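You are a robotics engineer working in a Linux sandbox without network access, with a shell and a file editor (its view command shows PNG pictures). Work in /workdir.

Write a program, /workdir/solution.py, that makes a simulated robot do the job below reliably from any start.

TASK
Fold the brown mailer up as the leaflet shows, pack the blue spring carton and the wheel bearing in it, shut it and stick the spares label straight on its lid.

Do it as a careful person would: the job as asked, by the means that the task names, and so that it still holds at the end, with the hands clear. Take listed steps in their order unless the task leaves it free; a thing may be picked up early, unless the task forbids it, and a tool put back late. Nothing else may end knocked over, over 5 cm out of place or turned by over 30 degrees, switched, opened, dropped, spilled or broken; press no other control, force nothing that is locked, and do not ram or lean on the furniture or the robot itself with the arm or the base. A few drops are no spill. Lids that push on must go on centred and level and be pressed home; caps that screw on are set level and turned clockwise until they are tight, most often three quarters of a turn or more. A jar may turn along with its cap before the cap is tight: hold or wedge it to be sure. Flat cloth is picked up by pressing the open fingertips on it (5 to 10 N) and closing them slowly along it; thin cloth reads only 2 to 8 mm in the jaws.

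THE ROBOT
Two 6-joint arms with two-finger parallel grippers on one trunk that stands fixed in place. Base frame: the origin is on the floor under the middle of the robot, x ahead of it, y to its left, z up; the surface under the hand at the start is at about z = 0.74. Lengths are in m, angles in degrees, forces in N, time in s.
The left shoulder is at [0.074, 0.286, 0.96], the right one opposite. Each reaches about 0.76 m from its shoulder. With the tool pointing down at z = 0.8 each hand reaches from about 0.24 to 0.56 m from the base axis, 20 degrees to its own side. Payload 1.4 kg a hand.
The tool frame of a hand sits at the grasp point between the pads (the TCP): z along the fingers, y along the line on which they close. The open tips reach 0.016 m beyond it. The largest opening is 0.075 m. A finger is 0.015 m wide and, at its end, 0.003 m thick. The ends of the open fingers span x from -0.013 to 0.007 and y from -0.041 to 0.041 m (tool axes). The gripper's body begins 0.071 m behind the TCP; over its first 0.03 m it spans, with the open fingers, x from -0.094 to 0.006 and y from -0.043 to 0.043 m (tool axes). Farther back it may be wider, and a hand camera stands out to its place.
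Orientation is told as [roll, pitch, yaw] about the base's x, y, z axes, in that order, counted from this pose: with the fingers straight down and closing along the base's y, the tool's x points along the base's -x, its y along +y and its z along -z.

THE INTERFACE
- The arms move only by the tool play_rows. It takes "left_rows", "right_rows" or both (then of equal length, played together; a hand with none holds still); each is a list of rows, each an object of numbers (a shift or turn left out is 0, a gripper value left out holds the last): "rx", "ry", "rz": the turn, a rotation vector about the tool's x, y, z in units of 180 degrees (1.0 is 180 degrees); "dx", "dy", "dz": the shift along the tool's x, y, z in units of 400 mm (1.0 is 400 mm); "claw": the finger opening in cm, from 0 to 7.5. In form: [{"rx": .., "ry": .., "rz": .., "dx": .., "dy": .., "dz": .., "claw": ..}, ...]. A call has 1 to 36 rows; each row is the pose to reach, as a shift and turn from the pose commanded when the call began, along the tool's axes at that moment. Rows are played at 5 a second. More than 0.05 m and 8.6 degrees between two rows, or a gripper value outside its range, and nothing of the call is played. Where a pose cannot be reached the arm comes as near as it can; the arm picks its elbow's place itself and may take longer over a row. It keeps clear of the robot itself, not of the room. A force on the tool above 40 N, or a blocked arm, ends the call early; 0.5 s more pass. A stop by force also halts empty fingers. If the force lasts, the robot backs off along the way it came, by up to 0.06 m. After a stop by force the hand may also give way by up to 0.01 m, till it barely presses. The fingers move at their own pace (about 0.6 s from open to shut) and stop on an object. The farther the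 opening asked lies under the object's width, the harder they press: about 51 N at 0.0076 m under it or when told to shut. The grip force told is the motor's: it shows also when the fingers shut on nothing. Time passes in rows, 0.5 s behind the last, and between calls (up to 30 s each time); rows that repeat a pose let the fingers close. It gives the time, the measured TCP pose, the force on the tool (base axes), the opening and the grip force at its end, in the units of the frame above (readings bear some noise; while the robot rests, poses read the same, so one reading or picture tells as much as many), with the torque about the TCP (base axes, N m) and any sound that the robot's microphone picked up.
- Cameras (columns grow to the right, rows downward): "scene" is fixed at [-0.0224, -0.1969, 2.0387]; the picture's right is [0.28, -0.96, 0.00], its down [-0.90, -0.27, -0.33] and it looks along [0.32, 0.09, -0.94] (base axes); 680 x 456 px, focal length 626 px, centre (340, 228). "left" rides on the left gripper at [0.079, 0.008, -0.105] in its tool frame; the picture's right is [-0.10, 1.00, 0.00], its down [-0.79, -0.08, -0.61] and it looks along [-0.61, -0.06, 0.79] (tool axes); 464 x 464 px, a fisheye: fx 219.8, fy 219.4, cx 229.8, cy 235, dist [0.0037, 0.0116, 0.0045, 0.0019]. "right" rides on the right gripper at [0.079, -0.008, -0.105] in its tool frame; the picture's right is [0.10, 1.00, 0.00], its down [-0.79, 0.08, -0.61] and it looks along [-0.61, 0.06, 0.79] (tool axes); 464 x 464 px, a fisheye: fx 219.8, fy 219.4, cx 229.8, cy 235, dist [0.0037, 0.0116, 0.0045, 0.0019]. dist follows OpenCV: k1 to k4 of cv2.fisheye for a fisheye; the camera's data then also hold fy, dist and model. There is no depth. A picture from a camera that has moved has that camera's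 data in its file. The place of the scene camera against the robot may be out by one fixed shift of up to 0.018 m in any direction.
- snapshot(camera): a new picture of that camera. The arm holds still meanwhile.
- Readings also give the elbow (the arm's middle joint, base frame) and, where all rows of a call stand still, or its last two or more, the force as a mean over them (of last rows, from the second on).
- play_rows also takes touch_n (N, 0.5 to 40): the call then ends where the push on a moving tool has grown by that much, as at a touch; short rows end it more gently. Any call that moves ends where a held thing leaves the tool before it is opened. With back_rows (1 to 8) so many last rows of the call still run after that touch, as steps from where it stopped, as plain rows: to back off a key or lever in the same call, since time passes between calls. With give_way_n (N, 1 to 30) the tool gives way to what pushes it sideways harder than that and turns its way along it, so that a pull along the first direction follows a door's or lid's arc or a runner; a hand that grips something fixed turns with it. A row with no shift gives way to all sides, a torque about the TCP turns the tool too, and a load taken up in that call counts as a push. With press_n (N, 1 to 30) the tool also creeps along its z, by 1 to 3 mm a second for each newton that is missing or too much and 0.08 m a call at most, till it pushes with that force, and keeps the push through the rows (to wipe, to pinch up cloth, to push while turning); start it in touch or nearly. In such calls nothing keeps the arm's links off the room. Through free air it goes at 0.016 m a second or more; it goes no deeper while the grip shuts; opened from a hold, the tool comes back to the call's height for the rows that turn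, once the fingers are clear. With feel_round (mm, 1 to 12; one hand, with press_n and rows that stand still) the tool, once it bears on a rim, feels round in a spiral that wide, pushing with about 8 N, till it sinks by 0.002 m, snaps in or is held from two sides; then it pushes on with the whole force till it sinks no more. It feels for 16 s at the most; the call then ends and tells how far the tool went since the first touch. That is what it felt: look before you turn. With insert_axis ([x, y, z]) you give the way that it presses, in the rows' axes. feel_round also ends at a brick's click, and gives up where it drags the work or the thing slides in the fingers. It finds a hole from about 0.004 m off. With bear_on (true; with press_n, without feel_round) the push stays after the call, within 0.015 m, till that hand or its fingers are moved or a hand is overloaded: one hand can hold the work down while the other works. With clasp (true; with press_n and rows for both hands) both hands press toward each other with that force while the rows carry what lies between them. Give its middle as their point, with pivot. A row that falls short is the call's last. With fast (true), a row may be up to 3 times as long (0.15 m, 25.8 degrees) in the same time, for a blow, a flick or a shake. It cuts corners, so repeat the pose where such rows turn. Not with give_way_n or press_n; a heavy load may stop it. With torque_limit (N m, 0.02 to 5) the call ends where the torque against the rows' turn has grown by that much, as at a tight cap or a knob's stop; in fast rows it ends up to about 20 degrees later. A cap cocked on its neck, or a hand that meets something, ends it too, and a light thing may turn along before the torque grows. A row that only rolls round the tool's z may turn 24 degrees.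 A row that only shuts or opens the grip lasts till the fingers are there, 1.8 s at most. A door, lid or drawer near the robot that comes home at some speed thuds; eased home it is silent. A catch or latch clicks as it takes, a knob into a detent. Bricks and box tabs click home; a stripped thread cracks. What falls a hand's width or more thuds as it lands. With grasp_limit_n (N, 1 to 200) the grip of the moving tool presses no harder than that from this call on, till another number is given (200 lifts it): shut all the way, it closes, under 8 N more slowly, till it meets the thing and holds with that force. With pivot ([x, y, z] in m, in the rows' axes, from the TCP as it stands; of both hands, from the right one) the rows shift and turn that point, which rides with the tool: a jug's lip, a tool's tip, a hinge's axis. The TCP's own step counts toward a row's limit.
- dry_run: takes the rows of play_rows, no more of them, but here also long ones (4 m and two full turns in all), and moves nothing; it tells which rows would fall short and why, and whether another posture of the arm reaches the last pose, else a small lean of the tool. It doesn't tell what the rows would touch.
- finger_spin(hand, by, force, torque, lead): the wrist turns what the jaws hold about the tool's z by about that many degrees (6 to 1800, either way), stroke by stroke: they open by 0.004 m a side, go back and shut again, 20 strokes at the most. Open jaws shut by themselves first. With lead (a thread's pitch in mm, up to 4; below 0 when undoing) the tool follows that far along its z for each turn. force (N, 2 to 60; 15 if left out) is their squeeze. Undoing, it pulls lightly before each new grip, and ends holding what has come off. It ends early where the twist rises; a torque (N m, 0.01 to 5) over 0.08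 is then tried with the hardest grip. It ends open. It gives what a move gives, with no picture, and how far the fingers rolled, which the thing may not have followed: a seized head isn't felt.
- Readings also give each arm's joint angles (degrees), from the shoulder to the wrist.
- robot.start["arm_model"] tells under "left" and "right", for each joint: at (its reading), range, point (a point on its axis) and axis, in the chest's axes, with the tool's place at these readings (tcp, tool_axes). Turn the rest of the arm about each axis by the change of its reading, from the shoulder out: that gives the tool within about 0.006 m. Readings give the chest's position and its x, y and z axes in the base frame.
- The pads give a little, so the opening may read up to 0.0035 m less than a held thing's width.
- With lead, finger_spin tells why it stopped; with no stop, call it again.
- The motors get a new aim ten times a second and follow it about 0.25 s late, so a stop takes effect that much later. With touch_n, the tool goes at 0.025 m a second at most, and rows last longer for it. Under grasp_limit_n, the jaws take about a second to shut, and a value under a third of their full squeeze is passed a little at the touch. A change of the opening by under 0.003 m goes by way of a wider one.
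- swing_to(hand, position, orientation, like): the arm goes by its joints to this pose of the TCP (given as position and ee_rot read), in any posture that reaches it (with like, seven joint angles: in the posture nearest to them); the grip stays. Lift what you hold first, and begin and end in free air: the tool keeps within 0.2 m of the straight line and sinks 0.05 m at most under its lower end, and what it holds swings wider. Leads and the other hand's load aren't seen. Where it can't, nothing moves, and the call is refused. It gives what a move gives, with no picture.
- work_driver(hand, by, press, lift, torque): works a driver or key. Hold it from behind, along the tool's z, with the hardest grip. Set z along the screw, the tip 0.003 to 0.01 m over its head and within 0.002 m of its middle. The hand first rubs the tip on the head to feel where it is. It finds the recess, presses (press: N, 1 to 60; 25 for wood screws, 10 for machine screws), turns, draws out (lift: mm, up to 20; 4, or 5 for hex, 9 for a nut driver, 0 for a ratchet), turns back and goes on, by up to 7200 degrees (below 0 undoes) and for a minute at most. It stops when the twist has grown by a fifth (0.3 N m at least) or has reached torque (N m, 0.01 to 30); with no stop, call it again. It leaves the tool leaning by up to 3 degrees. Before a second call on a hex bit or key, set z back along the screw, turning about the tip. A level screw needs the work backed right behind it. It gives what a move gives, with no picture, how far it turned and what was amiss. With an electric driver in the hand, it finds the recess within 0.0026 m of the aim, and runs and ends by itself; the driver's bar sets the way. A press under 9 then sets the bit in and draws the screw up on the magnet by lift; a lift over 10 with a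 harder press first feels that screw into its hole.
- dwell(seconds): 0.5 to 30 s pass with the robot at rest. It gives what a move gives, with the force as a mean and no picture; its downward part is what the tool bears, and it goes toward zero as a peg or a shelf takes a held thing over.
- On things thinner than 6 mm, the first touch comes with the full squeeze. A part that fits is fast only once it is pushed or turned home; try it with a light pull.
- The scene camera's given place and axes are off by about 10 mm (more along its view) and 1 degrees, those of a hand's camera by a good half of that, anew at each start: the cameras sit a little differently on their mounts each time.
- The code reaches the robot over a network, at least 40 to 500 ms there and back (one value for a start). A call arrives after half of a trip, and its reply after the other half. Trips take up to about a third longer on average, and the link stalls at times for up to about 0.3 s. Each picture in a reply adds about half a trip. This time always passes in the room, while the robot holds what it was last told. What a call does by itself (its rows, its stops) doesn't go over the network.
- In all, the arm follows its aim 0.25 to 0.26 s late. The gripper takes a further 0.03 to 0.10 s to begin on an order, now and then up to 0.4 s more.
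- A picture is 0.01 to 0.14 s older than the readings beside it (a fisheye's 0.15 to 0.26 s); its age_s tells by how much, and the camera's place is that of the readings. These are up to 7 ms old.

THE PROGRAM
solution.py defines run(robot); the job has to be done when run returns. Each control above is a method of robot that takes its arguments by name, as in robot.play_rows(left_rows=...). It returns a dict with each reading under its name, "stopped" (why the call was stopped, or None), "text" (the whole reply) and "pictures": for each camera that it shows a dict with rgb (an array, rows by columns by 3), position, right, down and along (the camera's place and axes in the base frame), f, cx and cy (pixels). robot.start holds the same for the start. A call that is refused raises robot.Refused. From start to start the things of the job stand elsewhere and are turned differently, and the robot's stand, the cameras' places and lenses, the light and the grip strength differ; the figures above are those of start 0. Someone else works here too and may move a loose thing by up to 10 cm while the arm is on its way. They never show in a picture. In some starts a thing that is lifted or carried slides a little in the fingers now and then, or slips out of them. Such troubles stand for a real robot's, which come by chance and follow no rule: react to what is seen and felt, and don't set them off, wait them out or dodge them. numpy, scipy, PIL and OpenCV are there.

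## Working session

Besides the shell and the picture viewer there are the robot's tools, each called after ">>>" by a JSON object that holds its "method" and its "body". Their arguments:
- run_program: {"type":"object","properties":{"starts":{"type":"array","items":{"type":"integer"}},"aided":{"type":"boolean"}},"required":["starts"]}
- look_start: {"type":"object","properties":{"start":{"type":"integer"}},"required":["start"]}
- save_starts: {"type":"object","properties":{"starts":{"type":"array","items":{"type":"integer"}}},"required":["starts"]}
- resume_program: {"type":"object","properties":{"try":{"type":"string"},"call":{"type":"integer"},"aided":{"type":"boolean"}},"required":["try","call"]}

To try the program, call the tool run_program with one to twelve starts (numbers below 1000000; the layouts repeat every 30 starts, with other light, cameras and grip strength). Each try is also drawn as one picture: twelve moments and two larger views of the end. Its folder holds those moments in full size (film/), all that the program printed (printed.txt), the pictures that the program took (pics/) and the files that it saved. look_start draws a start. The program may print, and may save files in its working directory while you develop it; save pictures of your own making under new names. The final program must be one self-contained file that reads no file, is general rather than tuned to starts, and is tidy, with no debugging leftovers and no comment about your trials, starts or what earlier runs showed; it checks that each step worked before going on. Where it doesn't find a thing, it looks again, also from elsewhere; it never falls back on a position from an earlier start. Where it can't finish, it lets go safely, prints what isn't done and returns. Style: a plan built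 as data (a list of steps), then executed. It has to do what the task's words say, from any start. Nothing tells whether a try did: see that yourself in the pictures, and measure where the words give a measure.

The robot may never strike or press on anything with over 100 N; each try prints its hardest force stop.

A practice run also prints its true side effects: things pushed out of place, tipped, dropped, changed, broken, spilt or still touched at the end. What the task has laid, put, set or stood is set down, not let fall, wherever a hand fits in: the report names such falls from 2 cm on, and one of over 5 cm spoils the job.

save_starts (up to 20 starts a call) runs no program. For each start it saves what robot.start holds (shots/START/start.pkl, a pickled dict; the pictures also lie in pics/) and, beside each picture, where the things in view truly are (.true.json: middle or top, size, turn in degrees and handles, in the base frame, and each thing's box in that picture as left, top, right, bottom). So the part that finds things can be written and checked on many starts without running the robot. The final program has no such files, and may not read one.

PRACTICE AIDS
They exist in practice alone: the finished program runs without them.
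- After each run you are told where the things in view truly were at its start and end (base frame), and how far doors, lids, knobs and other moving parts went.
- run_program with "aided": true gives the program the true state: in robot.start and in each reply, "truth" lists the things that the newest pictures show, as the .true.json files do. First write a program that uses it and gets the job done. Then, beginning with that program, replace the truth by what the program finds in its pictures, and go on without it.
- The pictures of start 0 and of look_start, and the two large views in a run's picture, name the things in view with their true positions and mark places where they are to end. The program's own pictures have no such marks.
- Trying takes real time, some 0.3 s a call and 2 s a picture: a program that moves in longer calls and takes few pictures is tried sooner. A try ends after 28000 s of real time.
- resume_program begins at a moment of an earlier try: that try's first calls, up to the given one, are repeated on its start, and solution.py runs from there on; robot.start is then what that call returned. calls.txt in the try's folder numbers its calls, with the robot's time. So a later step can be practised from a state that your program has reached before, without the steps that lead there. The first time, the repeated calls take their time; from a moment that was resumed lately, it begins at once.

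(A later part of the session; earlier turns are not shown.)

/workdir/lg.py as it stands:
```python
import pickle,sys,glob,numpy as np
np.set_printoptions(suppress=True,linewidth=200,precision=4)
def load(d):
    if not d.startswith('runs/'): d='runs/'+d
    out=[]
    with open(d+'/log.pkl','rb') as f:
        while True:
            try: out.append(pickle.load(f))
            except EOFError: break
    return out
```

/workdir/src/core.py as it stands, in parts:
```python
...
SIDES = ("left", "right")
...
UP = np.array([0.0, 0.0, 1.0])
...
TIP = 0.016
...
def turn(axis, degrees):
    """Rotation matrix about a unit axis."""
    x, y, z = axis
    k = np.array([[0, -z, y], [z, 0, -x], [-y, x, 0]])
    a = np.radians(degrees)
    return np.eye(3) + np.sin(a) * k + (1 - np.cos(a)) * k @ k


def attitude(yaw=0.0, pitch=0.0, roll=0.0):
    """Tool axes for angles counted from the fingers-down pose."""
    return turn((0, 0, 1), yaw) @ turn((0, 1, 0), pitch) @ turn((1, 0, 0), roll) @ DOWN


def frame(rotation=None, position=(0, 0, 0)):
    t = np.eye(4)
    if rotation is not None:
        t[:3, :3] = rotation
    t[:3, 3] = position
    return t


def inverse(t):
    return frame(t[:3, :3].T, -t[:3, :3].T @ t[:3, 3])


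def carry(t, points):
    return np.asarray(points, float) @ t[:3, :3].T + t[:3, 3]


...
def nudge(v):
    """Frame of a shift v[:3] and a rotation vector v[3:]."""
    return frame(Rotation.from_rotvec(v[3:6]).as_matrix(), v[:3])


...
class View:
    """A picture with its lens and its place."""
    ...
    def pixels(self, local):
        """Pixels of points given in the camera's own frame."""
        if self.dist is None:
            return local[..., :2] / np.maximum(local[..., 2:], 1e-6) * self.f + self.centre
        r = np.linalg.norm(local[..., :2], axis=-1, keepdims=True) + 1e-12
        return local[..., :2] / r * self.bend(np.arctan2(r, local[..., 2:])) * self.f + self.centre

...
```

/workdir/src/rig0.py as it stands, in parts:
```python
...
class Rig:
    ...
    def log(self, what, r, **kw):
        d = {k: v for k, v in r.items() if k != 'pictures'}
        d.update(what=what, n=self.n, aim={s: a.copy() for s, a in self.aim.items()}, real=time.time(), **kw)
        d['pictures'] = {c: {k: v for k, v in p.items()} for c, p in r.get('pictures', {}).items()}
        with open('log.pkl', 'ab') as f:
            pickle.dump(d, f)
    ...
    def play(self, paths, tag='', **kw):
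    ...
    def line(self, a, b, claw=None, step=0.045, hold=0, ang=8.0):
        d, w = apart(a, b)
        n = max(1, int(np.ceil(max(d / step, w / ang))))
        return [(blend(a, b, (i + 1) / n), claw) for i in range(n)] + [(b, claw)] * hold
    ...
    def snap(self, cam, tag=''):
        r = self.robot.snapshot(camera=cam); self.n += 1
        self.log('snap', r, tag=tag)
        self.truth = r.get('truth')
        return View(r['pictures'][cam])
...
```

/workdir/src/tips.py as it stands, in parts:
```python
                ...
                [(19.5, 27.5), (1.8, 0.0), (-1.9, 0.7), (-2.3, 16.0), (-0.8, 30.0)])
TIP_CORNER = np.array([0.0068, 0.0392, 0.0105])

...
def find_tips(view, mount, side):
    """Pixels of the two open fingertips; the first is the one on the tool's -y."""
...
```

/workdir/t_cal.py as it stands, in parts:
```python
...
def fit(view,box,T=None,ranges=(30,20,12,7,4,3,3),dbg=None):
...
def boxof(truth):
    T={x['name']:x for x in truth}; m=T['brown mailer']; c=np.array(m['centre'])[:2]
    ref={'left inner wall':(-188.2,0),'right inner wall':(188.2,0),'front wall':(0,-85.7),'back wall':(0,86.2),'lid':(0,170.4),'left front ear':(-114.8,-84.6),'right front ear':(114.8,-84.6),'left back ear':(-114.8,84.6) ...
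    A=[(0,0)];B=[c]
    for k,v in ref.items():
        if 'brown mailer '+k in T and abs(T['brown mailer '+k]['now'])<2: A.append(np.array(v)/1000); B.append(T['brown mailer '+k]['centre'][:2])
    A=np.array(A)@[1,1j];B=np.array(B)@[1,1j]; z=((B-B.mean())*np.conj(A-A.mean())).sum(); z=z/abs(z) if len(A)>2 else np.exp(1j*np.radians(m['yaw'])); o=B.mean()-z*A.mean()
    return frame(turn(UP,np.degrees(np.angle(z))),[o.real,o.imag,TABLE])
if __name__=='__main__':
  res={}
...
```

View /workdir/v/a.png

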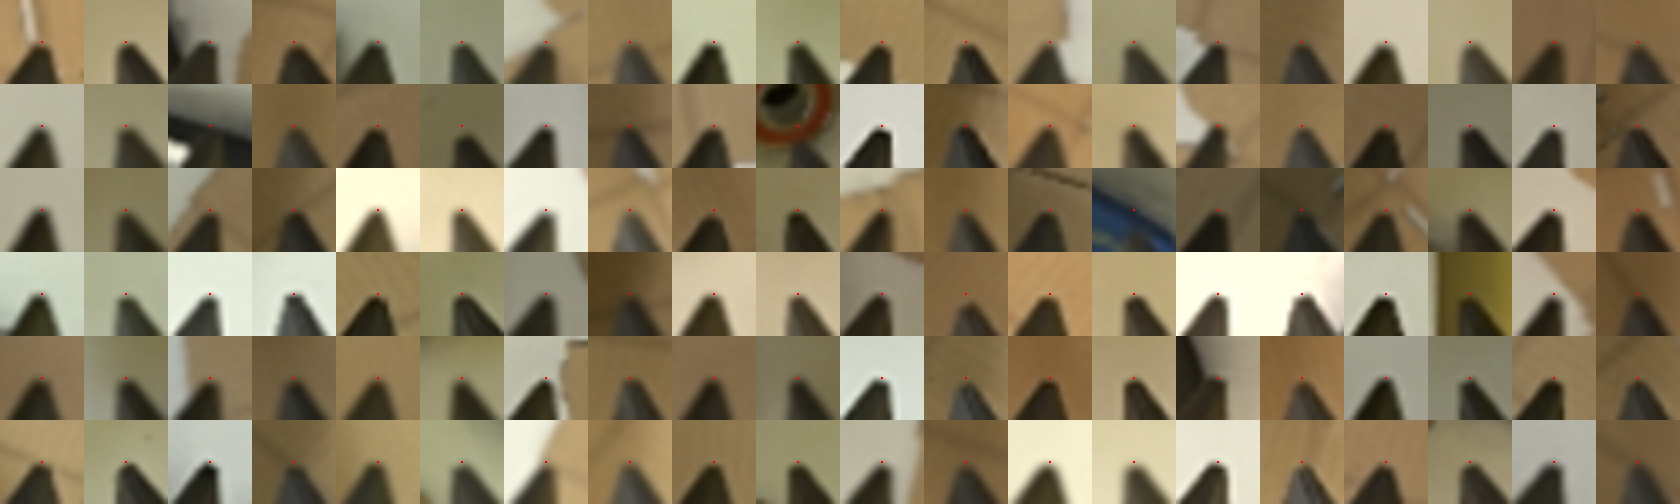

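```bash
cd /workdir
sed -i 's/TIP_CORNER = np.array(\[0.0068, 0.0392, 0.0105\])/TIP_CORNER = np.array([0.0059, 0.0392, 0.016])/' src/tips.py
python3 - <<'E'
s=open('/workdir/t_cal.py').read()
open('/workdir/src/flat0.py','w').write(s[s.index('half='):s.index("if __name__")])
E
cat > src/exp.py <<'E'

import os
from scipy.optimize import least_squares
START=int(os.getcwd().split('start')[-1].split('_')[0].split('-')[0]) if 'start' in os.getcwd() else 0
def nominal(side):
    g=1 if side=='left' else -1
    u,_,v=np.linalg.svd(np.array([[-0.0977*g,-0.7858,-0.6107],[0.9952,-0.077*g,-0.06*g],[0,-0.6136,0.7896]]))
    return frame(u@v,[0.0792,0.0078*g,-0.1049])
class X(Rig):
    def __init__(s,robot):
        super().__init__(robot); s.fix={k:np.eye(4) for k in SIDES}; s.mount={k:nominal(k) for k in SIDES}; s.box=None; s.names={}
    def see_mount(s,v,side):
        m=nominal(side); px,q,cor=find_tips(v,m,side)
        f=least_squares(lambda x:np.r_[(v.pixels(carry(inverse(frame(None,x[:3])@m@nudge(np.r_[0,0,0,x[3:]])),cor))-px).ravel()/.3,x[:3]/.005,x[3:]/.004],np.zeros(6),x_scale=.01)
        s.mount[side]=frame(None,f.x[:3])@m@nudge(np.r_[0,0,0,f.x[3:]])
    def look(s,side,mount=False,first=False):
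        v=s.snap(side)
        if mount: s.see_mount(v,side)
        read=v.pose@inverse(nominal(side))
        T,n,med,C=fit(v,s.box,T=s.fix[side]@read@s.mount[side],ranges=(30,20,12,7,4,3,3) if first else (10,6,4,3,3))
        if n>60: s.fix[side]=T@inverse(s.mount[side])@inverse(read)
        s.note('look',side,n,'tip',(carry(inverse(s.box)@s.fix[side]@read,[0,0,TIP])*1000).round(1))
    def note(s,*a):
        with open('notes.txt','a') as f: print(s.n,*a,file=f)
    def P(s,side,p,yaw,pitch,roll,at=(0,0,TIP)):
        # p in mm, box frame; yaw counted from box +y
        R=turn(UP,90)@attitude(yaw,pitch,roll)
        return inverse(s.fix[side])@s.box@frame(R,np.array(p)/1000-R@np.array(at))
    def path(s,side,poses,claw=None,step=0.045,hold=0):
        out=[];a=s.aim[side]
        for b in poses: out+=s.line(a,b,claw,step); a=b
        return out+[out[-1]]*hold
    def do(s,paths,tag='',**kw):
        r=s.play(paths,tag=tag,**kw)
        for k in r:
            if 'reach' in k or 'stopped ' in k: s.note('!!',k,r[k]); 
        for side in paths:
            if side+' hand out of reach, approached as far as the arm can' in r: s.aim[side]=s.read(side)
        s.state(tag); return r
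    def mv(s,side,poses,claw=None,step=0.045,hold=0,tag='',**kw):
        return s.do({side:s.path(side,poses,claw,step,hold)},tag,**kw)
    def state(s,tag):
        r=s.last; o=[]
        for side in SIDES:
            w=inverse(s.box)@s.fix[side]
            o.append(side[0].upper()+str((carry(w@s.read(side),[0,0,TIP])*1000).round(0).astype(int))+'aim'+str((carry(w@s.aim[side],[0,0,TIP])*1000).round(0).astype(int))+'F'+str((s.box[:3,:3].T@r.get(side+'_mean force',r[side+'_contact_force'])).round(1)))
        T={x['name']:x for x in r.get('truth',[])}
        ang=' '.join('%s=%.0f'%(''.join(w[0] for w in n[13:].split()),x['now']) for n,x in T.items() if 'now' in x and abs(x['now'])>0.6)
        m=T.get('brown mailer')
        s.note(tag,r['t'],*o,ang,'box',m and ((carry(inverse(s.box),m['centre'])*1000).round(0).astype(int),m['yaw'],m['tilt']))
E
cat > src/x2.py <<'E'
def run(robot):
    x=X(robot); x.box=boxof(robot.start['truth']); V=START//30
    for s in SIDES: x.see_mount(View(robot.start['pictures'][s]),s)
    L,R='left','right'
    roll={0:-25,1:0,2:-40,3:-25}[V]
    lp=lambda p,r=roll:x.P(L,p,-90,-25,-r)
    rp=lambda p:x.P(R,p,90,-30,0)
    x.do({L:x.path(L,[lp((-60,-125,60))]),R:x.path(R,[rp((60,0,60))])})
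    x.look(L,first=True); x.look(R,first=True)
    x.do({L:x.path(L,[lp((-60,-128,12))],claw=0,hold=3),R:x.path(R,[rp((50,0,15))],claw=0,hold=3)})
    x.look(L); x.look(R)
    x.do({L:x.path(L,[lp((-60,-128,-3))],step=.008,hold=2),R:x.path(R,[rp((50,0,-20))],step=.01,hold=2)},'down')
    x.look(L); x.look(R)
    push=8 if V<3 else 14
    x.mv(L,[lp((-60,-119+push,-2))],step=.005,hold=2,tag='push')
    def arc(th,r): return (-60,-56.5-r*np.cos(np.radians(th)),r*np.sin(np.radians(th)))
    r=62.5-push
    x.mv(L,[lp(arc(t,r)) for t in (3,6,10)],hold=2,tag='10')
    x.mv(L,[lp(arc(t,r)) for t in (15,20,25)],hold=2,tag='25'); x.snap(L)
    x.mv(L,[lp(arc(t,r)) for t in (30,35,40,45)],hold=2,tag='45')
    x.mv(L,[lp(arc(t,r)) for t in (45,)]+[lp((-60,-110,10))],step=.01,hold=2,tag='rel'); x.snap(L)
    x.mv(L,[lp((-60,-85,10)),lp(arc(60,40))],step=.01,hold=2,tag='60')
    for th in (90,120,150):
        x.mv(L,[lp(arc(t,42)) for t in range(th-30,th+1,10)],hold=2,tag=str(th))
        if th==120: x.snap('scene')
        x.mv(L,[lp(arc(t,42)) for t in range(th,th-71,-10)],hold=2,tag='rel')
    x.last=robot.dwell(seconds=4); x.state('dwell')
    x.snap(R)
E
cat src/core.py src/tips.py src/flat0.py src/rig0.py src/exp.py src/x2.py > solution.py; python3 -c "
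exec(open('solution.py').read())
print(turn(UP,90)@attitude(-90,-25,25))"
```

```text
[[-0.90630779 -0.1786062   0.38302222]
 [ 0.          0.90630779  0.42261826]
 [-0.42261826  0.38302222 -0.8213938 ]]
```

>>> {"method": "run_program", "body": {"starts": [7,37,67,97], "aided": true}}

```text
start 7: the program ran to its end; ended at 38 s after 26 calls; force stops 0; side effects: sp box is still touched; picture: runs/005_start7/film.png
truly, at the start (base frame, m): brown mailer middle [0.351, -0.006, 0.741], turned -97.0 degrees; blue spring carton middle [0.571, 0.159, 0.749], turned 171.0 degrees; brown mailer inside top [0.355, -0.006, 0.743], turned -97.0 degrees; wheel bearing middle [0.435, 0.274, 0.748], turned -52.0 degrees; spares label middle [0.488, -0.368, 0.815], turned -75.0 degrees; brown mailer right outer wall middle [0.336, -0.128, 0.741], turned to -0.0 degrees (shut 90.0, open 0.0); brown mailer left inner wall middle [0.374, 0.181, 0.741], turned to 0.0 degrees (shut 90.0, open 0.0); brown mailer right wall top middle [0.332, -0.161, 0.741], turned to 0.0 degrees (shut 90.0, open 0.0); brown mailer left wall top middle [0.37, 0.149, 0.741], turned to 0.0 degrees (shut 90.0, open 0.0); brown mailer right front ear middle [0.253, -0.11, 0.741], turned to -0.0 degrees (shut 90.0, open 0.0); brown mailer right inner wall middle [0.328, -0.193, 0.741], turned to 0.0 degrees (shut 90.0, open 0.0); brown mailer left outer wall middle [0.366, 0.116, 0.741], turned to -0.0 degrees (shut 90.0, open 0.0); brown mailer left front ear middle [0.281, 0.118, 0.741], turned to -0.0 degrees (shut 90.0, open 0.0); brown mailer right back ear middle [0.421, -0.13, 0.741], turned to 0.0 degrees (shut 90.0, open 0.0); brown mailer left back ear middle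 [0.449, 0.098, 0.741], turned to 0.0 degrees (shut 90.0, open 0.0); brown mailer front wall middle [0.266, 0.004, 0.741], turned to 0.0 degrees (shut 90.0, open 0.0)
truly, at the end (base frame, m): brown mailer middle [0.356, 0.001, 0.741], turned -97.0 degrees; blue spring carton middle [0.571, 0.159, 0.749], turned 171.0 degrees; brown mailer inside top [0.36, 0.0, 0.743], turned -97.0 degrees; wheel bearing middle [0.435, 0.274, 0.748], turned -52.0 degrees; spares label middle [0.488, -0.368, 0.815], turned -75.0 degrees; brown mailer right outer wall middle [0.341, -0.121, 0.742], turned to 0.0 degrees (shut 90.0, open 0.0); brown mailer left front ear middle [0.286, 0.125, 0.742], turned to -0.0 degrees (shut 90.0, open 0.0); brown mailer front wall middle [0.271, 0.011, 0.742], turned to 0.1 degrees (shut 90.0, open 0.0); brown mailer right wall top middle [0.337, -0.154, 0.742], turned to -0.0 degrees (shut 90.0, open 0.0); brown mailer right back ear middle [0.426, -0.123, 0.742], turned to 0.0 degrees (shut 90.0, open 0.0); brown mailer back wall middle [0.442, -0.009, 0.741], turned to 0.0 degrees (shut 90.0, open 0.0); brown mailer left outer wall middle [0.371, 0.123, 0.742], turned to 0.0 degrees (shut 90.0, open 0.0); brown mailer right front ear middle [0.258, -0.103, 0.742], turned to 0.0 degrees (shut 90.0, open 0.0); brown mailer left wall top middle [0.375, 0.156, 0.742], turned to -0.0 degrees (shut 90.0, open 0.0); brown mailer right inner wall middle [0.334, -0.186, 0.742], turned to -0.0 degrees (shut 90.0, open 0.0); brown mailer left inner wall middle [0.379, 0.188, 0.742], turned to -0.0 degrees (shut 90.0, open 0.0)
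truly, parts that move: brown mailer right outer wall turns from 90 (shut) to 0 (open) degrees: -0 at the start, -0 to -0 on the way, 0 at the end; brown mailer left inner wall turns from 90 (shut) to 0 (open) degrees: 0 at the start, 0 to 0 on the way, -0 at the end; brown mailer right wall top turns from 90 (shut) to 0 (open) degrees: 0 at the start, 0 to 0 on the way, -0 at the end; brown mailer left wall top turns from 90 (shut) to 0 (open) degrees: 0 at the start, 0 to 0 on the way, -0 at the end; brown mailer right front ear turns from 90 (shut) to 0 (open) degrees: -0 at the start, -0 to -0 on the way, 0 at the end; brown mailer right inner wall turns from 90 (shut) to 0 (open) degrees: 0 at the start, 0 to 0 on the way, -0 at the end; brown mailer left outer wall turns from 90 (shut) to 0 (open) degrees: -0 at the start, -0 to -0 on the way, 0 at the end; brown mailer left front ear turns from 90 (shut) to 0 (open) degrees: -0 at the start, -0 to -0 on the way, -0 at the end

start 37: the program ran to its end; ended at 45 s after 26 calls; force stops 0; side effects: sp box is still touched; picture: runs/005_start37/film.png
truly, at the start (base frame, m): brown mailer middle [0.351, -0.006, 0.741], turned -97.0 degrees; blue spring carton middle [0.571, 0.159, 0.749], turned 171.0 degrees; brown mailer inside top [0.355, -0.006, 0.743], turned -97.0 degrees; wheel bearing middle [0.435, 0.274, 0.748], turned -52.0 degrees; spares label middle [0.488, -0.368, 0.815], turned -75.0 degrees; brown mailer left front ear middle [0.281, 0.118, 0.741], turned to -0.0 degrees (shut 90.0, open 0.0); brown mailer left outer wall middle [0.366, 0.116, 0.741], turned to -0.0 degrees (shut 90.0, open 0.0); brown mailer left wall top middle [0.37, 0.149, 0.741], turned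 to 0.0 degrees (shut 90.0, open 0.0); brown mailer left inner wall middle [0.374, 0.181, 0.741], turned to 0.0 degrees (shut 90.0, open 0.0); brown mailer right outer wall middle [0.336, -0.128, 0.741], turned to -0.0 degrees (shut 90.0, open 0.0); brown mailer right wall top middle [0.332, -0.161, 0.741], turned to 0.0 degrees (shut 90.0, open 0.0); brown mailer front wall middle [0.266, 0.004, 0.741], turned to 0.0 degrees (shut 90.0, open 0.0); brown mailer right front ear middle [0.253, -0.11, 0.741], turned to -0.0 degrees (shut 90.0, open 0.0); brown mailer right inner wall middle [0.328, -0.193, 0.741], turned to 0.0 degrees (shut 90.0, open 0.0); brown mailer left back ear middle [0.449, 0.098, 0.741], turned to 0.0 degrees (shut 90.0, open 0.0); brown mailer right back ear middle [0.421, -0.13, 0.741], turned to 0.0 degrees (shut 90.0, open 0.0)
truly, at the end (base frame, m): brown mailer middle [0.354, -0.002, 0.741], turned -97.0 degrees; blue spring carton middle [0.571, 0.159, 0.749], turned 171.0 degrees; brown mailer inside top [0.358, -0.002, 0.743], turned -97.0 degrees; wheel bearing middle [0.435, 0.274, 0.748], turned -52.0 degrees; spares label middle [0.488, -0.368, 0.815], turned -75.0 degrees; brown mailer right outer wall middle [0.339, -0.124, 0.742], turned to 0.0 degrees (shut 90.0, open 0.0); brown mailer left front ear middle [0.284, 0.123, 0.742], turned to -0.0 degrees (shut 90.0, open 0.0); brown mailer front wall middle [0.269, 0.009, 0.742], turned to 0.1 degrees (shut 90.0, open 0.0); brown mailer right back ear middle [0.424, -0.126, 0.742], turned to 0.0 degrees (shut 90.0, open 0.0); brown mailer back wall middle [0.44, -0.012, 0.741], turned to 0.0 degrees (shut 90.0, open 0.0); brown mailer left outer wall middle [0.369, 0.121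, 0.742], turned to 0.0 degrees (shut 90.0, open 0.0); brown mailer right wall top middle [0.335, -0.156, 0.742], turned to -0.0 degrees (shut 90.0, open 0.0); brown mailer right front ear middle [0.256, -0.105, 0.742], turned to 0.0 degrees (shut 90.0, open 0.0); brown mailer left wall top middle [0.373, 0.153, 0.742], turned to -0.0 degrees (shut 90.0, open 0.0); brown mailer right inner wall middle [0.331, -0.188, 0.742], turned to -0.0 degrees (shut 90.0, open 0.0); brown mailer left inner wall middle [0.377, 0.185, 0.742], turned to -0.0 degrees (shut 90.0, open 0.0)
truly, parts that move: brown mailer left front ear turns from 90 (shut) to 0 (open) degrees: -0 at the start, -0 to -0 on the way, -0 at the end; brown mailer left outer wall turns from 90 (shut) to 0 (open) degrees: -0 at the start, -0 to -0 on the way, 0 at the end; brown mailer left wall top turns from 90 (shut) to 0 (open) degrees: 0 at the start, 0 to 0 on the way, -0 at the end; brown mailer left inner wall turns from 90 (shut) to 0 (open) degrees: 0 at the start, 0 to 0 on the way, -0 at the end; brown mailer right outer wall turns from 90 (shut) to 0 (open) degrees: -0 at the start, -0 to -0 on the way, 0 at the end; brown mailer right wall top turns from 90 (shut) to 0 (open) degrees: 0 at the start, 0 to 0 on the way, -0 at the end; brown mailer front wall turns from 90 (shut) to 0 (open) degrees: 0 at the start, 0 to 0.1 on the way, 0.1 at the end; brown mailer right front ear turns from 90 (shut) to 0 (open) degrees: -0 at the start, -0 to -0 on the way, 0 at the end

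start 67: the program ran to its end; ended at 38 s after 26 calls; force stops 0; side effects: sp box is still touched; picture: runs/005_start67/film.png
truly, at the start (base frame, m): brown mailer middle [0.351, -0.006, 0.741], turned -97.0 degrees; blue spring carton middle [0.571, 0.159, 0.749], turned 171.0 degrees; brown mailer inside top [0.355, -0.006, 0.743], turned -97.0 degrees; wheel bearing middle [0.435, 0.274, 0.748], turned -52.0 degrees; spares label middle [0.488, -0.368, 0.815], turned -75.0 degrees; brown mailer right outer wall middle [0.336, -0.128, 0.741], turned to -0.0 degrees (shut 90.0, open 0.0); brown mailer right wall top middle [0.332, -0.161, 0.741], turned to 0.0 degrees (shut 90.0, open 0.0); brown mailer right front ear middle [0.253, -0.11, 0.741], turned to -0.0 degrees (shut 90.0, open 0.0); brown mailer right inner wall middle [0.328, -0.193, 0.741], turned to 0.0 degrees (shut 90.0, open 0.0); brown mailer right back ear middle [0.421, -0.13, 0.741], turned to 0.0 degrees (shut 90.0, open 0.0); brown mailer front wall middle [0.266, 0.004, 0.741], turned to 0.0 degrees (shut 90.0, open 0.0); brown mailer back wall middle [0.437, -0.016, 0.741], turned to -0.0 degrees (shut 90.0, open 0.0); brown mailer right lid wing middle [0.509, -0.129, 0.741], turned to 0.0 degrees (shut 90.0, open 0.0); brown mailer lid middle [0.52, -0.026, 0.741], turned to -0.0 degrees (shut 90.0, open 0.0); brown mailer left front ear middle [0.281, 0.118, 0.741], turned to -0.0 degrees (shut 90.0, open 0.0); brown mailer left outer wall middle [0.366, 0.116, 0.741], turned to -0.0 degrees (shut 90.0, open 0.0)
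truly, at the end (base frame, m): brown mailer middle [0.355, -0.001, 0.741], turned -97.0 degrees; blue spring carton middle [0.571, 0.159, 0.749], turned 171.0 degrees; brown mailer inside top [0.359, -0.002, 0.743], turned -97.0 degrees; wheel bearing middle [0.435, 0.274, 0.748], turned -52.0 degrees; spares label middle [0.488, -0.368, 0.815], turned -75.0 degrees; brown mailer right outer wall middle [0.34, -0.123, 0.741], turned to 0.0 degrees (shut 90.0, open 0.0); brown mailer left front ear middle [0.285, 0.123, 0.742], turned to -0.0 degrees (shut 90.0, open 0.0); brown mailer front wall middle [0.27, 0.009, 0.742], turned to 0.1 degrees (shut 90.0, open 0.0); brown mailer right wall top middle [0.336, -0.156, 0.742], turned to -0.0 degrees (shut 90.0, open 0.0); brown mailer right back ear middle [0.425, -0.125, 0.742], turned to 0.0 degrees (shut 90.0, open 0.0); brown mailer back wall middle [0.441, -0.012, 0.741], turned to 0.0 degrees (shut 90.0, open 0.0); brown mailer left outer wall middle [0.37, 0.121, 0.742], turned to 0.1 degrees (shut 90.0, open 0.0); brown mailer right front ear middle [0.257, -0.105, 0.742], turned to 0.0 degrees (shut 90.0, open 0.0); brown mailer left wall top middle [0.374, 0.154, 0.742], turned to -0.0 degrees (shut 90.0, open 0.0); brown mailer right inner wall middle [0.332, -0.188, 0.742], turned to -0.0 degrees (shut 90.0, open 0.0); brown mailer left inner wall middle [0.378, 0.186, 0.742], turned to -0.0 degrees (shut 90.0, open 0.0)
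truly, parts that move: brown mailer right outer wall turns from 90 (shut) to 0 (open) degrees: -0 at the start, -0 to -0 on the way, 0 at the end; brown mailer right wall top turns from 90 (shut) to 0 (open) degrees: 0 at the start, 0 to 0 on the way, -0 at the end; brown mailer right front ear turns from 90 (shut) to 0 (open) degrees: -0 at the start, -0 to -0 on the way, 0 at the end; brown mailer right inner wall turns from 90 (shut) to 0 (open) degrees: 0 at the start, 0 to 0 on the way, -0 at the end; brown mailer right back ear turns from 90 (shut) to 0 (open) degrees: 0 at the start, 0 to 0 on the way, 0 at the end; brown mailer front wall turns from 90 (shut) to 0 (open) degrees: 0 at the start, 0 to 0.1 on the way, 0.1 at the end; brown mailer back wall turns from 90 (shut) to 0 (open) degrees: -0 at the start, -0 to -0 on the way, 0 at the end; brown mailer right lid wing turns from 90 (shut) to 0 (open) degrees: 0 at the start, 0 to 0 on the way, 0 at the end

start 97: the program ran to its end; ended at 39 s after 26 calls; force stops 0; side effects: sp box is still touched; picture: runs/005_start97/film.png
truly, at the start (base frame, m): brown mailer middle [0.351, -0.006, 0.741], turned -97.0 degrees; blue spring carton middle [0.571, 0.159, 0.749], turned 171.0 degrees; brown mailer inside top [0.355, -0.006, 0.743], turned -97.0 degrees; wheel bearing middle [0.435, 0.274, 0.748], turned -52.0 degrees; spares label middle [0.488, -0.368, 0.815], turned -75.0 degrees; brown mailer left inner wall middle [0.374, 0.181, 0.741], turned to 0.0 degrees (shut 90.0, open 0.0); brown mailer left wall top middle [0.37, 0.149, 0.741], turned to 0.0 degrees (shut 90.0, open 0.0); brown mailer left outer wall middle [0.366, 0.116, 0.741], turned to -0.0 degrees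 (shut 90.0, open 0.0); brown mailer right wall top middle [0.332, -0.161, 0.741], turned to 0.0 degrees (shut 90.0, open 0.0); brown mailer right outer wall middle [0.336, -0.128, 0.741], turned to -0.0 degrees (shut 90.0, open 0.0); brown mailer left front ear middle [0.281, 0.118, 0.741], turned to -0.0 degrees (shut 90.0, open 0.0); brown mailer right inner wall middle [0.328, -0.193, 0.741], turned to 0.0 degrees (shut 90.0, open 0.0); brown mailer right front ear middle [0.253, -0.11, 0.741], turned to -0.0 degrees (shut 90.0, open 0.0); brown mailer left back ear middle [0.449, 0.098, 0.741], turned to 0.0 degrees (shut 90.0, open 0.0); brown mailer right back ear middle [0.421, -0.13, 0.741], turned to 0.0 degrees (shut 90.0, open 0.0); brown mailer front wall middle [0.266, 0.004, 0.741], turned to 0.0 degrees (shut 90.0, open 0.0)
truly, at the end (base frame, m): brown mailer middle [0.354, -0.002, 0.741], turned -97.0 degrees; blue spring carton middle [0.571, 0.159, 0.749], turned 171.0 degrees; brown mailer inside top [0.358, -0.002, 0.743], turned -97.0 degrees; wheel bearing middle [0.435, 0.274, 0.748], turned -52.0 degrees; spares label middle [0.488, -0.368, 0.815], turned -75.0 degrees; brown mailer right outer wall middle [0.339, -0.124, 0.742], turned to 0.0 degrees (shut 90.0, open 0.0); brown mailer left front ear middle [0.284, 0.122, 0.742], turned to -0.0 degrees (shut 90.0, open 0.0); brown mailer front wall middle [0.269, 0.008, 0.742], turned to 0.1 degrees (shut 90.0, open 0.0); brown mailer right wall top middle [0.335, -0.157, 0.742], turned to -0.0 degrees (shut 90.0, open 0.0); brown mailer right back ear middle [0.424, -0.126, 0.742], turned to 0.0 degrees (shut 90.0, open 0.0); brown mailer back wall middle [0.44, -0.012, 0.741], turned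 to 0.0 degrees (shut 90.0, open 0.0); brown mailer left outer wall middle [0.369, 0.12, 0.742], turned to 0.0 degrees (shut 90.0, open 0.0); brown mailer right front ear middle [0.256, -0.106, 0.742], turned to 0.0 degrees (shut 90.0, open 0.0); brown mailer left wall top middle [0.373, 0.153, 0.742], turned to -0.0 degrees (shut 90.0, open 0.0); brown mailer right inner wall middle [0.331, -0.189, 0.742], turned to -0.0 degrees (shut 90.0, open 0.0); brown mailer left inner wall middle [0.377, 0.185, 0.742], turned to -0.0 degrees (shut 90.0, open 0.0)
truly, parts that move: brown mailer left inner wall turns from 90 (shut) to 0 (open) degrees: 0 at the start, 0 to 0 on the way, -0 at the end; brown mailer left wall top turns from 90 (shut) to 0 (open) degrees: 0 at the start, 0 to 0 on the way, -0 at the end; brown mailer left outer wall turns from 90 (shut) to 0 (open) degrees: -0 at the start, -0 to -0 on the way, 0 at the end; brown mailer right wall top turns from 90 (shut) to 0 (open) degrees: 0 at the start, 0 to 0 on the way, -0 at the end; brown mailer right outer wall turns from 90 (shut) to 0 (open) degrees: -0 at the start, -0 to -0 on the way, 0 at the end; brown mailer left front ear turns from 90 (shut) to 0 (open) degrees: -0 at the start, -0 to -0 on the way, -0 at the end; brown mailer right inner wall turns from 90 (shut) to 0 (open) degrees: 0 at the start, 0 to 0 on the way, -0 at the end; brown mailer right front ear turns from 90 (shut) to 0 (open) degrees: -0 at the start, -0 to -0 on the way, 0 at the end
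```

```bash
cd /workdir; for d in runs/005_*; do echo $d; cat $d/notes.txt; tail -3 $d/printed.txt; done
```

```text
runs/005_start37
1  3.4 L[ -59 -124   62]aim[ -60 -125   60]F[-2.9 -1.3 -0.2] R[60  1 62]aim[60  0 60]F[-0.6 -1.   0.1]  box (array([0, 0, 1]), -97.0, 0)
2 look left 132 tip [ -63.8 -119.7   60.7]
3 look right 145 tip [62.3  2.7 59.6]
4 !! left hand out of reach, approached as far as the arm can row 2 (row 2: the arm would meet the robot's body; short by 0.013 m and 1.0 degrees)
4  5.8 L[ -61 -124   25]aim[ -61 -124   25]F[0.5 0.4 1.2] R[50  5 17]aim[50  0 15]F[-0.8 -0.6  1. ]  box (array([0, 0, 1]), -97.0, 0)
5 look left 113 tip [ -60.8 -125.6   21.8]
6 look right 105 tip [50.4  5.6 17.3]
7 down 9.0 L[ -60 -128    2]aim[ -60 -128   -3]F[-3.2 -2.2  9.4] R[46  6  4]aim[ 50   0 -20]F[ 7.2 -3.8 17.5]  box (array([-3,  2,  1]), -97.0, 0)
8 look left 102 tip [ -56.4 -130.3    1.2]
9 look right 102 tip [49.1  6.8  6. ]
10 push 12.2 L[ -58 -128    2]aim[ -60 -111   -2]F[-1.3 -4.7  7.4] R[50  6  6]aim[ 54   0 -18]F[ 6.6 -3.6 18. ]  box (array([-3,  3,  1]), -97.0, 0)
11 10 14.1 L[ -58 -117    7]aim[ -60 -110    9]F[ 0.7  0.4 -1.8] R[49  6  6]aim[ 54   0 -18]F[ 6.7 -3.7 18.3]  box (array([-3,  3,  1]), -97.0, 0)
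12 25 16.0 L[ -58 -111   20]aim[ -60 -106   23]F[-0.1 -0.3 -1.2] R[49  6  6]aim[ 54   0 -18]F[ 6.4 -3.6 17.8]  box (array([-3,  3,  1]), -97.0, 0)
14 45 18.6 L[-59 -99  36]aim[-60 -95  39]F[ 0.3 -0.6 -1.3] R[49  6  6]aim[ 54   0 -18]F[ 6.2 -3.6 17.6]  box (array([-4,  2,  1]), -97.0, 0)
15 rel 20.8 L[ -58 -111   14]aim[ -60 -110   10]F[-0.4  0.5  1.3] R[49  7  6]aim[ 54   0 -18]F[ 6.4 -3.2 17.4]  box (array([-4,  2,  1]), -97.0, 0)
17 60 23.8 L[-60 -79  31]aim[-60 -76  35]F[ 0.2 -0.6 -1.2] R[49  7  6]aim[ 54   0 -18]F[ 6.4 -3.6 17.2]  box (array([-4,  2,  1]), -97.0, 0)
18 90 25.9 L[-59 -60  40]aim[-60 -56  42]F[ 0.2 -1.8  0. ] R[49  7  6]aim[ 54   0 -18]F[ 6.2 -3.3 17.7]  box (array([-4,  2,  1]), -97.0, 0)
19 rel 28.8 L[-56 -96  16]aim[-60 -96  14]F[-0.2  0.7  0.8] R[49  7  6]aim[ 54   0 -18]F[ 6.4 -3.3 17.1]  box (array([-4,  2,  1]), -97.0, 0)
20 120 31.1 L[-57 -38  36]aim[-60 -35  36]F[-0.4 -1.6  0.3] R[49  7  6]aim[ 54   0 -18]F[ 6.3 -3.3 17.7]  box (array([-4,  2,  1]), -97.0, 0)
22 rel 34.5 L[-61 -87  30]aim[-60 -83  32]F[ 0.8  1.8 -0.9] R[49  7  6]aim[ 54   0 -18]F[ 6.  -3.1 17.5]  box (array([-4,  2,  1]), -97.0, 0)
23 150 36.7 L[-60 -25  21]aim[-60 -20  21]F[-0.4 -2.3  1.1] R[49  7  6]aim[ 54   0 -18]F[ 6.1 -3.1 17.3]  box (array([-4,  2,  1]), -97.0, 0)
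24 rel 39.6 L[-60 -66  39]aim[-60 -64  41]F[ 0.7  1.9 -0.9] R[48  7  6]aim[ 54   0 -18]F[ 6.3 -3.1 17.7]  box (array([-4,  2,  1]), -97.0, 0)
24 dwell 44.5 L[-60 -66  39]aim[-60 -64  41]F[ 0.1  1.  -0.3] R[48  7  6]aim[ 54   0 -18]F[ 6.  -3.2 17.4]  box (array([-4,  2,  1]), -97.0, 0)
runs/005_start67
1 !! left hand out of reach, approached as far as the arm can row 11 (row 11: the arm would meet the robot's body; short by 0.035 m and 7.0 degrees)
1  3.0 L[-165 -116   91]aim[-165 -116   91]F[-1.2 -0.6  0.1] R[60  0 62]aim[60  0 60]F[ 0.4 -1.6  0.8]  box (array([0, 0, 1]), -97.0, 0)
2 look left 195 tip [-169.8 -113.9   90.8]
3 look right 159 tip [63.3  1.8 59.7]
4 !! left hand out of reach, approached as far as the arm can row 1 (row 1: the arm would meet the robot's body; short by 0.044 m and 7.0 degrees)
4  5.8 L[-170 -115   90]aim[-170 -115   90]F[0.8 0.2 1.3] R[50  1 17]aim[50  0 15]F[-0.  -0.7  0. ]  box (array([0, 0, 1]), -97.0, 0)
5 look left 192 tip [-171.2 -114.1   90.3]
6 look right 132 tip [50.9  3.1 17. ]
7 !! left hand out of reach, approached as far as the arm can row 6 (row 6: the arm would meet the robot's body; short by 0.007 m and 1.0 degrees)
7 down 9.1 L[-140 -120   67]aim[-140 -120   67]F[-0.5  0.   1.5] R[44  6  5]aim[ 50   0 -20]F[ 4.4 -2.4 16.6]  box (array([-4,  4,  1]), -97.0, 0)
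8 look left 206 tip [-135.2 -120.8   66.5]
9 look right 130 tip [49.   4.4  6.6]
10 !! left hand out of reach, approached as far as the arm can row 1 (row 1: the arm would meet the robot's body; short by 0.004 m and 1.0 degrees)
10 push 11.3 L[-135 -121   67]aim[-135 -121   67]F[-0.9  0.2  0.6] R[49  4  6]aim[ 55  -3 -19]F[ 5.4 -2.7 17.1]  box (array([-4,  4,  1]), -97.0, 0)
11 !! left hand out of reach, approached as far as the arm can row 1 (row 1: the arm would meet the robot's body; short by 0.035 m and 5.0 degrees)
11 10 12.4 L[-135 -121   67]aim[-135 -121   67]F[-0.4 -0.   0.8] R[49  4  6]aim[ 55  -3 -19]F[ 5.6 -3.9 16.2]  box (array([-4,  4,  1]), -97.0, 0)
12 !! left hand out of reach, approached as far as the arm can row 1 (row 1: the arm would meet the robot's body; short by 0.029 m and 5.0 degrees)
12 25 13.5 L[-135 -121   67]aim[-135 -121   67]F[-0.9  0.4  0. ] R[48  4  6]aim[ 55  -3 -19]F[ 6.7 -3.  17.2]  box (array([-4,  4,  1]), -97.0, 0)
14 !! left hand out of reach, approached as far as the arm can row 1 (row 1: the arm would meet the robot's body; short by 0.042 m and 8.0 degrees)
14 45 15.1 L[-135 -121   67]aim[-135 -121   67]F[-0.5  0.3  0.9] R[48  4  6]aim[ 55  -3 -19]F[ 5.4 -2.9 16.9]  box (array([-4,  4,  1]), -97.0, 0)
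15 !! left hand out of reach, approached as far as the arm can row 1 (row 1: the arm would meet the robot's body; short by 0.009 m and 2.0 degrees)
15 rel 16.2 L[-135 -121   66]aim[-135 -121   66]F[-0.   0.3  1. ] R[48  4  6]aim[ 55  -3 -19]F[ 6.2 -2.8 17.1]  box (array([-4,  4,  1]), -97.0, 0)
17 !! left hand out of reach, approached as far as the arm can row 1 (row 1: the arm would meet the robot's body; short by 0.01 m and 2.0 degrees)
17 60 17.9 L[-135 -121   66]aim[-135 -121   66]F[ 0.4 -0.2  1.5] R[48  4  6]aim[ 55  -3 -19]F[ 5.9 -2.6 17.2]  box (array([-4,  4,  1]), -97.0, 0)
18 !! left hand out of reach, approached as far as the arm can row 1 (row 1: the arm would meet the robot's body; short by 0.03 m and 5.0 degrees)
18 90 18.9 L[-135 -121   66]aim[-135 -121   66]F[-0.9  0.4  1.1] R[48  4  6]aim[ 55  -3 -19]F[ 5.4 -3.5 17. ]  box (array([-4,  4,  1]), -97.0, 0)
19 !! left hand out of reach, approached as far as the arm can row 10 (row 10: the arm would meet the robot's body; short by 0.009 m and 0.0 degrees)
19 rel 21.8 L[-61 -91  23]aim[-61 -91  23]F[-1.  -0.1  1. ] R[48  4  6]aim[ 55  -3 -19]F[ 5.2 -2.6 16.3]  box (array([-4,  4,  1]), -97.0, 0)
20 120 23.9 L[-62 -37  36]aim[-60 -35  36]F[-0.6 -1.4  1.2] R[48  4  6]aim[ 55  -3 -19]F[ 5.8 -2.9 16.8]  box (array([-4,  4,  1]), -97.0, 0)
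22 rel 27.4 L[-59 -82  31]aim[-60 -83  32]F[-0.5  0.6  2.4] R[48  4  6]aim[ 55  -3 -19]F[ 5.5 -2.9 16.7]  box (array([-5,  3,  1]), -97.0, 0)
23 150 29.7 L[-61 -21  20]aim[-60 -20  21]F[-0.5 -1.4  1.3] R[48  4  6]aim[ 55  -3 -19]F[ 5.3 -2.8 16.9]  box (array([-5,  3,  1]), -97.0, 0)
24 rel 32.6 L[-60 -63  38]aim[-60 -64  41]F[ 0.6  1.  -1.4] R[48  4  6]aim[ 55  -3 -19]F[ 5.5 -2.8 16.8]  box (array([-5,  3,  1]), -97.0, 0)
24 dwell 37.4 L[-60 -63  38]aim[-60 -64  41]F[ 0.3  0.6 -0.9] R[48  4  6]aim[ 55  -3 -19]F[ 5.4 -3.  17.1]  box (array([-5,  3,  1]), -97.0, 0)
runs/005_start7
1 !! left hand out of reach, approached as far as the arm can row 12 (row 12: the arm would meet the robot's body; short by 0.01 m and 5.0 degrees)
1  3.1 L[ -78 -111   78]aim[ -78 -111   78]F[0.7 1.1 0.2] R[60 -1 64]aim[60  0 60]F[ 0.3 -0.4 -0.4]  box (array([0, 0, 1]), -97.0, 0)
2 look left 199 tip [ -83.7 -106.4   74.3]
3 look right 159 tip [63.   1.2 61.6]
4 !! left hand out of reach, approached as far as the arm can row 1 (row 1: the arm would meet the robot's body; short by 0.037 m and 6.0 degrees)
4  5.1 L[ -83 -107   76]aim[ -83 -107   76]F[-0.2  0.7  0.6] R[51 -1 17]aim[50  0 15]F[-0.3 -0.4  0.8]  box (array([0, 0, 1]), -97.0, 0)
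5 look left 189 tip [ -82.6 -106.8   74.5]
6 look right 127 tip [51.4  1.  18. ]
7 !! left hand out of reach, approached as far as the arm can row 7 (row 7: the arm would meet the robot's body; short by 0.005 m and 1.0 degrees)
7 down 7.7 L[ -68 -117   32]aim[ -68 -117   32]F[0.1 1.1 1.4] R[42  6  5]aim[ 50   0 -20]F[ 5.7 -3.2 17.9]  box (array([-7,  4,  1]), -97.0, 0)
8 look left 164 tip [ -61.9 -119.5   31.3]
9 look right 115 tip [49.2  3.3  6.7]
10 !! left hand out of reach, approached as far as the arm can row 2 (row 2: the arm would meet the robot's body; short by 0.005 m and 1.0 degrees)
10 push 9.4 L[ -62 -119   27]aim[ -62 -119   27]F[-0.3  0.7  1. ] R[49  3  6]aim[ 56  -3 -19]F[ 6.2 -3.6 17.3]  box (array([-7,  4,  1]), -97.0, 0)
11 !! left hand out of reach, approached as far as the arm can row 1 (row 1: the arm would meet the robot's body; short by 0.027 m and 5.0 degrees)
11 10 10.3 L[ -62 -119   27]aim[ -62 -119   27]F[-0.7 -0.1  0.4] R[49  3  6]aim[ 56  -3 -19]F[ 5.3 -2.8 18.1]  box (array([-7,  4,  1]), -97.0, 0)
12 25 12.0 L[ -62 -109   21]aim[ -60 -106   23]F[ 0.1 -0.5 -2.4] R[49  3  6]aim[ 56  -3 -19]F[ 5.6 -3.8 17.3]  box (array([-7,  4,  1]), -97.0, 0)
14 45 14.2 L[-60 -98  36]aim[-60 -95  39]F[ 0.3 -0.7 -1.7] R[49  3  6]aim[ 56  -3 -19]F[ 5.7 -3.4 16.9]  box (array([-7,  4,  1]), -97.0, 0)
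15 !! left hand out of reach, approached as far as the arm can row 5 (row 5: the arm would meet the robot's body; short by 0.004 m and 0.0 degrees)
15 rel 15.9 L[ -58 -109   15]aim[ -58 -109   15]F[-1.   0.9  1.8] R[49  3  6]aim[ 56  -3 -19]F[ 6.  -3.1 16.6]  box (array([-7,  4,  1]), -97.0, 0)
17 60 18.5 L[-63 -80  31]aim[-60 -76  35]F[ 0.1 -0.8 -1.4] R[49  3  6]aim[ 56  -3 -19]F[ 5.6 -3.3 17.4]  box (array([-7,  4,  1]), -97.0, 0)
18 90 20.4 L[-61 -57  42]aim[-60 -56  42]F[-0.6 -1.6  0.7] R[49  3  6]aim[ 56  -3 -19]F[ 5.8 -3.2 17.6]  box (array([-7,  4,  1]), -97.0, 0)
19 rel 23.1 L[-60 -96  14]aim[-60 -96  14]F[-0.2  0.6  1.9] R[48  3  6]aim[ 56  -3 -19]F[ 5.5 -3.1 17.6]  box (array([-7,  4,  1]), -97.0, 0)
20 120 25.2 L[-63 -37  34]aim[-60 -35  36]F[-0.7 -1.5  1.2] R[48  3  6]aim[ 56  -3 -19]F[ 5.7 -3.1 17.1]  box (array([-8,  4,  1]), -97.0, 0)
22 rel 28.2 L[-62 -84  32]aim[-60 -83  32]F[-0.6  0.2  1.3] R[48  3  6]aim[ 56  -3 -19]F[ 5.7 -3.2 17.3]  box (array([-8,  4,  1]), -97.0, 0)
23 150 30.3 L[-63 -24  20]aim[-60 -20  21]F[-0.7 -1.7  1. ] R[48  3  6]aim[ 56  -3 -19]F[ 5.6 -3.1 17.2]  box (array([-8,  4,  1]), -97.0, 0)
24 rel 33.0 L[-62 -66  37]aim[-60 -64  41]F[0.7 1.  0. ] R[48  3  6]aim[ 56  -3 -19]F[ 5.6 -2.7 17.1]  box (array([-8,  4,  1]), -97.0, 0)
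24 dwell 37.6 L[-62 -66  37]aim[-60 -64  41]F[ 0.2  0.8 -0.4] R[48  3  6]aim[ 56  -3 -19]F[ 5.5 -3.2 17.4]  box (array([-8,  4,  1]), -97.0, 0)
runs/005_start97
1 !! left hand out of reach, approached as far as the arm can row 12 (row 12: the arm would meet the robot's body; short by 0.009 m and 4.0 degrees)
1  3.1 L[ -78 -110   78]aim[ -78 -110   78]F[-0.   0.1  1. ] R[60  0 62]aim[60  0 60]F[-0.4  0.2 -0.4]  box (array([0, 0, 1]), -97.0, 0)
2 look left 219 tip [ -82.8 -106.5   76.5]
3 look right 152 tip [63.1  1.9 59.2]
4 !! left hand out of reach, approached as far as the arm can row 1 (row 1: the arm would meet the robot's body; short by 0.036 m and 5.0 degrees)
4  5.1 L[ -83 -106   76]aim[ -83 -106   76]F[0.8 1.2 0.9] R[49  0 17]aim[50  0 15]F[ 0.3  0.3 -0.1]  box (array([0, 0, 1]), -97.0, 0)
5 look left 206 tip [ -83.  -106.7   75.2]
6 look right 120 tip [49.3  1.3 16.1]
7 !! left hand out of reach, approached as far as the arm can row 7 (row 7: the arm would meet the robot's body; short by 0.01 m and 1.0 degrees)
7 down 7.9 L[ -70 -118   35]aim[ -70 -118   35]F[ 0.4 -0.6  1.3] R[46  3  4]aim[ 50   0 -20]F[ 6.2 -4.8 18.2]  box (array([-3,  2,  1]), -97.0, 0)
8 look left 179 tip [ -66.7 -120.5   34.4]
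9 look right 115 tip [48.2  2.7  5.9]
10 !! left hand out of reach, approached as far as the arm can row 3 (row 3: the arm would meet the robot's body; short by 0.004 m and 1.0 degrees)
10 push 9.8 L[ -65 -116   27]aim[ -65 -116   27]F[ 0.4 -0.7  0.5] R[49  3  6]aim[ 53  -1 -19]F[ 6.9 -4.1 18.4]  box (array([-3,  2,  1]), -97.0, 0)
11 !! left hand out of reach, approached as far as the arm can row 1 (row 1: the arm would meet the robot's body; short by 0.026 m and 4.0 degrees)
11 10 10.7 L[ -65 -116   25]aim[ -65 -116   25]F[ 0.3 -0.6  0.5] R[49  3  6]aim[ 53  -1 -19]F[ 7.4 -4.4 18. ]  box (array([-3,  2,  1]), -97.0, 0)
12 25 12.4 L[ -62 -102   17]aim[ -60 -100   20]F[ 0.2 -0.1 -1.9] R[49  3  6]aim[ 53  -1 -19]F[ 6.7 -3.8 18.4]  box (array([-3,  2,  1]), -97.0, 0)
14 45 14.6 L[-62 -92  31]aim[-60 -91  34]F[ 0.3 -0.3 -1.5] R[49  3  6]aim[ 53  -1 -19]F[ 6.6 -4.  17.8]  box (array([-3,  3,  1]), -97.0, 0)
15 !! left hand out of reach, approached as far as the arm can row 5 (row 5: the arm would meet the robot's body; short by 0.004 m and 0.0 degrees)
15 rel 16.3 L[ -59 -106   13]aim[ -59 -106   13]F[0.2 0.1 0.9] R[49  3  6]aim[ 53  -1 -19]F[ 6.4 -4.  18.1]  box (array([-3,  3,  1]), -97.0, 0)
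17 60 18.9 L[-61 -79  32]aim[-60 -76  35]F[-0.5 -0.9 -1.4] R[49  3  6]aim[ 53  -1 -19]F[ 6.4 -3.9 18.1]  box (array([-3,  3,  1]), -97.0, 0)
18 90 20.8 L[-61 -58  42]aim[-60 -56  42]F[-0.7 -1.5  0.2] R[49  3  6]aim[ 53  -1 -19]F[ 6.5 -3.9 18.2]  box (array([-3,  3,  1]), -97.0, 0)
19 rel 23.5 L[-60 -97  14]aim[-60 -96  14]F[-0.2  0.5  1.3] R[48  3  6]aim[ 53  -1 -19]F[ 6.4 -4.4 18.3]  box (array([-4,  2,  1]), -97.0, 0)
20 120 25.6 L[-62 -39  35]aim[-60 -35  36]F[-1.  -1.6  0.9] R[48  3  6]aim[ 53  -1 -19]F[ 6.5 -4.  17.9]  box (array([-4,  2,  1]), -97.0, 0)
22 rel 28.6 L[-61 -85  30]aim[-60 -83  32]F[-0.   0.5  0.6] R[48  3  6]aim[ 53  -1 -19]F[ 6.3 -3.7 18.1]  box (array([-4,  2,  1]), -97.0, 0)
23 150 30.7 L[-62 -23  20]aim[-60 -20  21]F[-0.4 -1.3  1.6] R[48  3  6]aim[ 53  -1 -19]F[ 5.9 -3.8 17.8]  box (array([-4,  2,  1]), -97.0, 0)
24 rel 33.4 L[-61 -65  39]aim[-60 -64  41]F[ 0.9  1.3 -0.4] R[48  3  6]aim[ 53  -1 -19]F[ 6.2 -4.  17.8]  box (array([-4,  2,  1]), -97.0, 0)
24 dwell 38.1 L[-61 -65  39]aim[-60 -64  41]F[ 0.2  0.7 -0.6] R[48  3  6]aim[ 53  -1 -19]F[ 6.3 -4.  18. ]  box (array([-4,  2,  1]), -97.0, 0)
```

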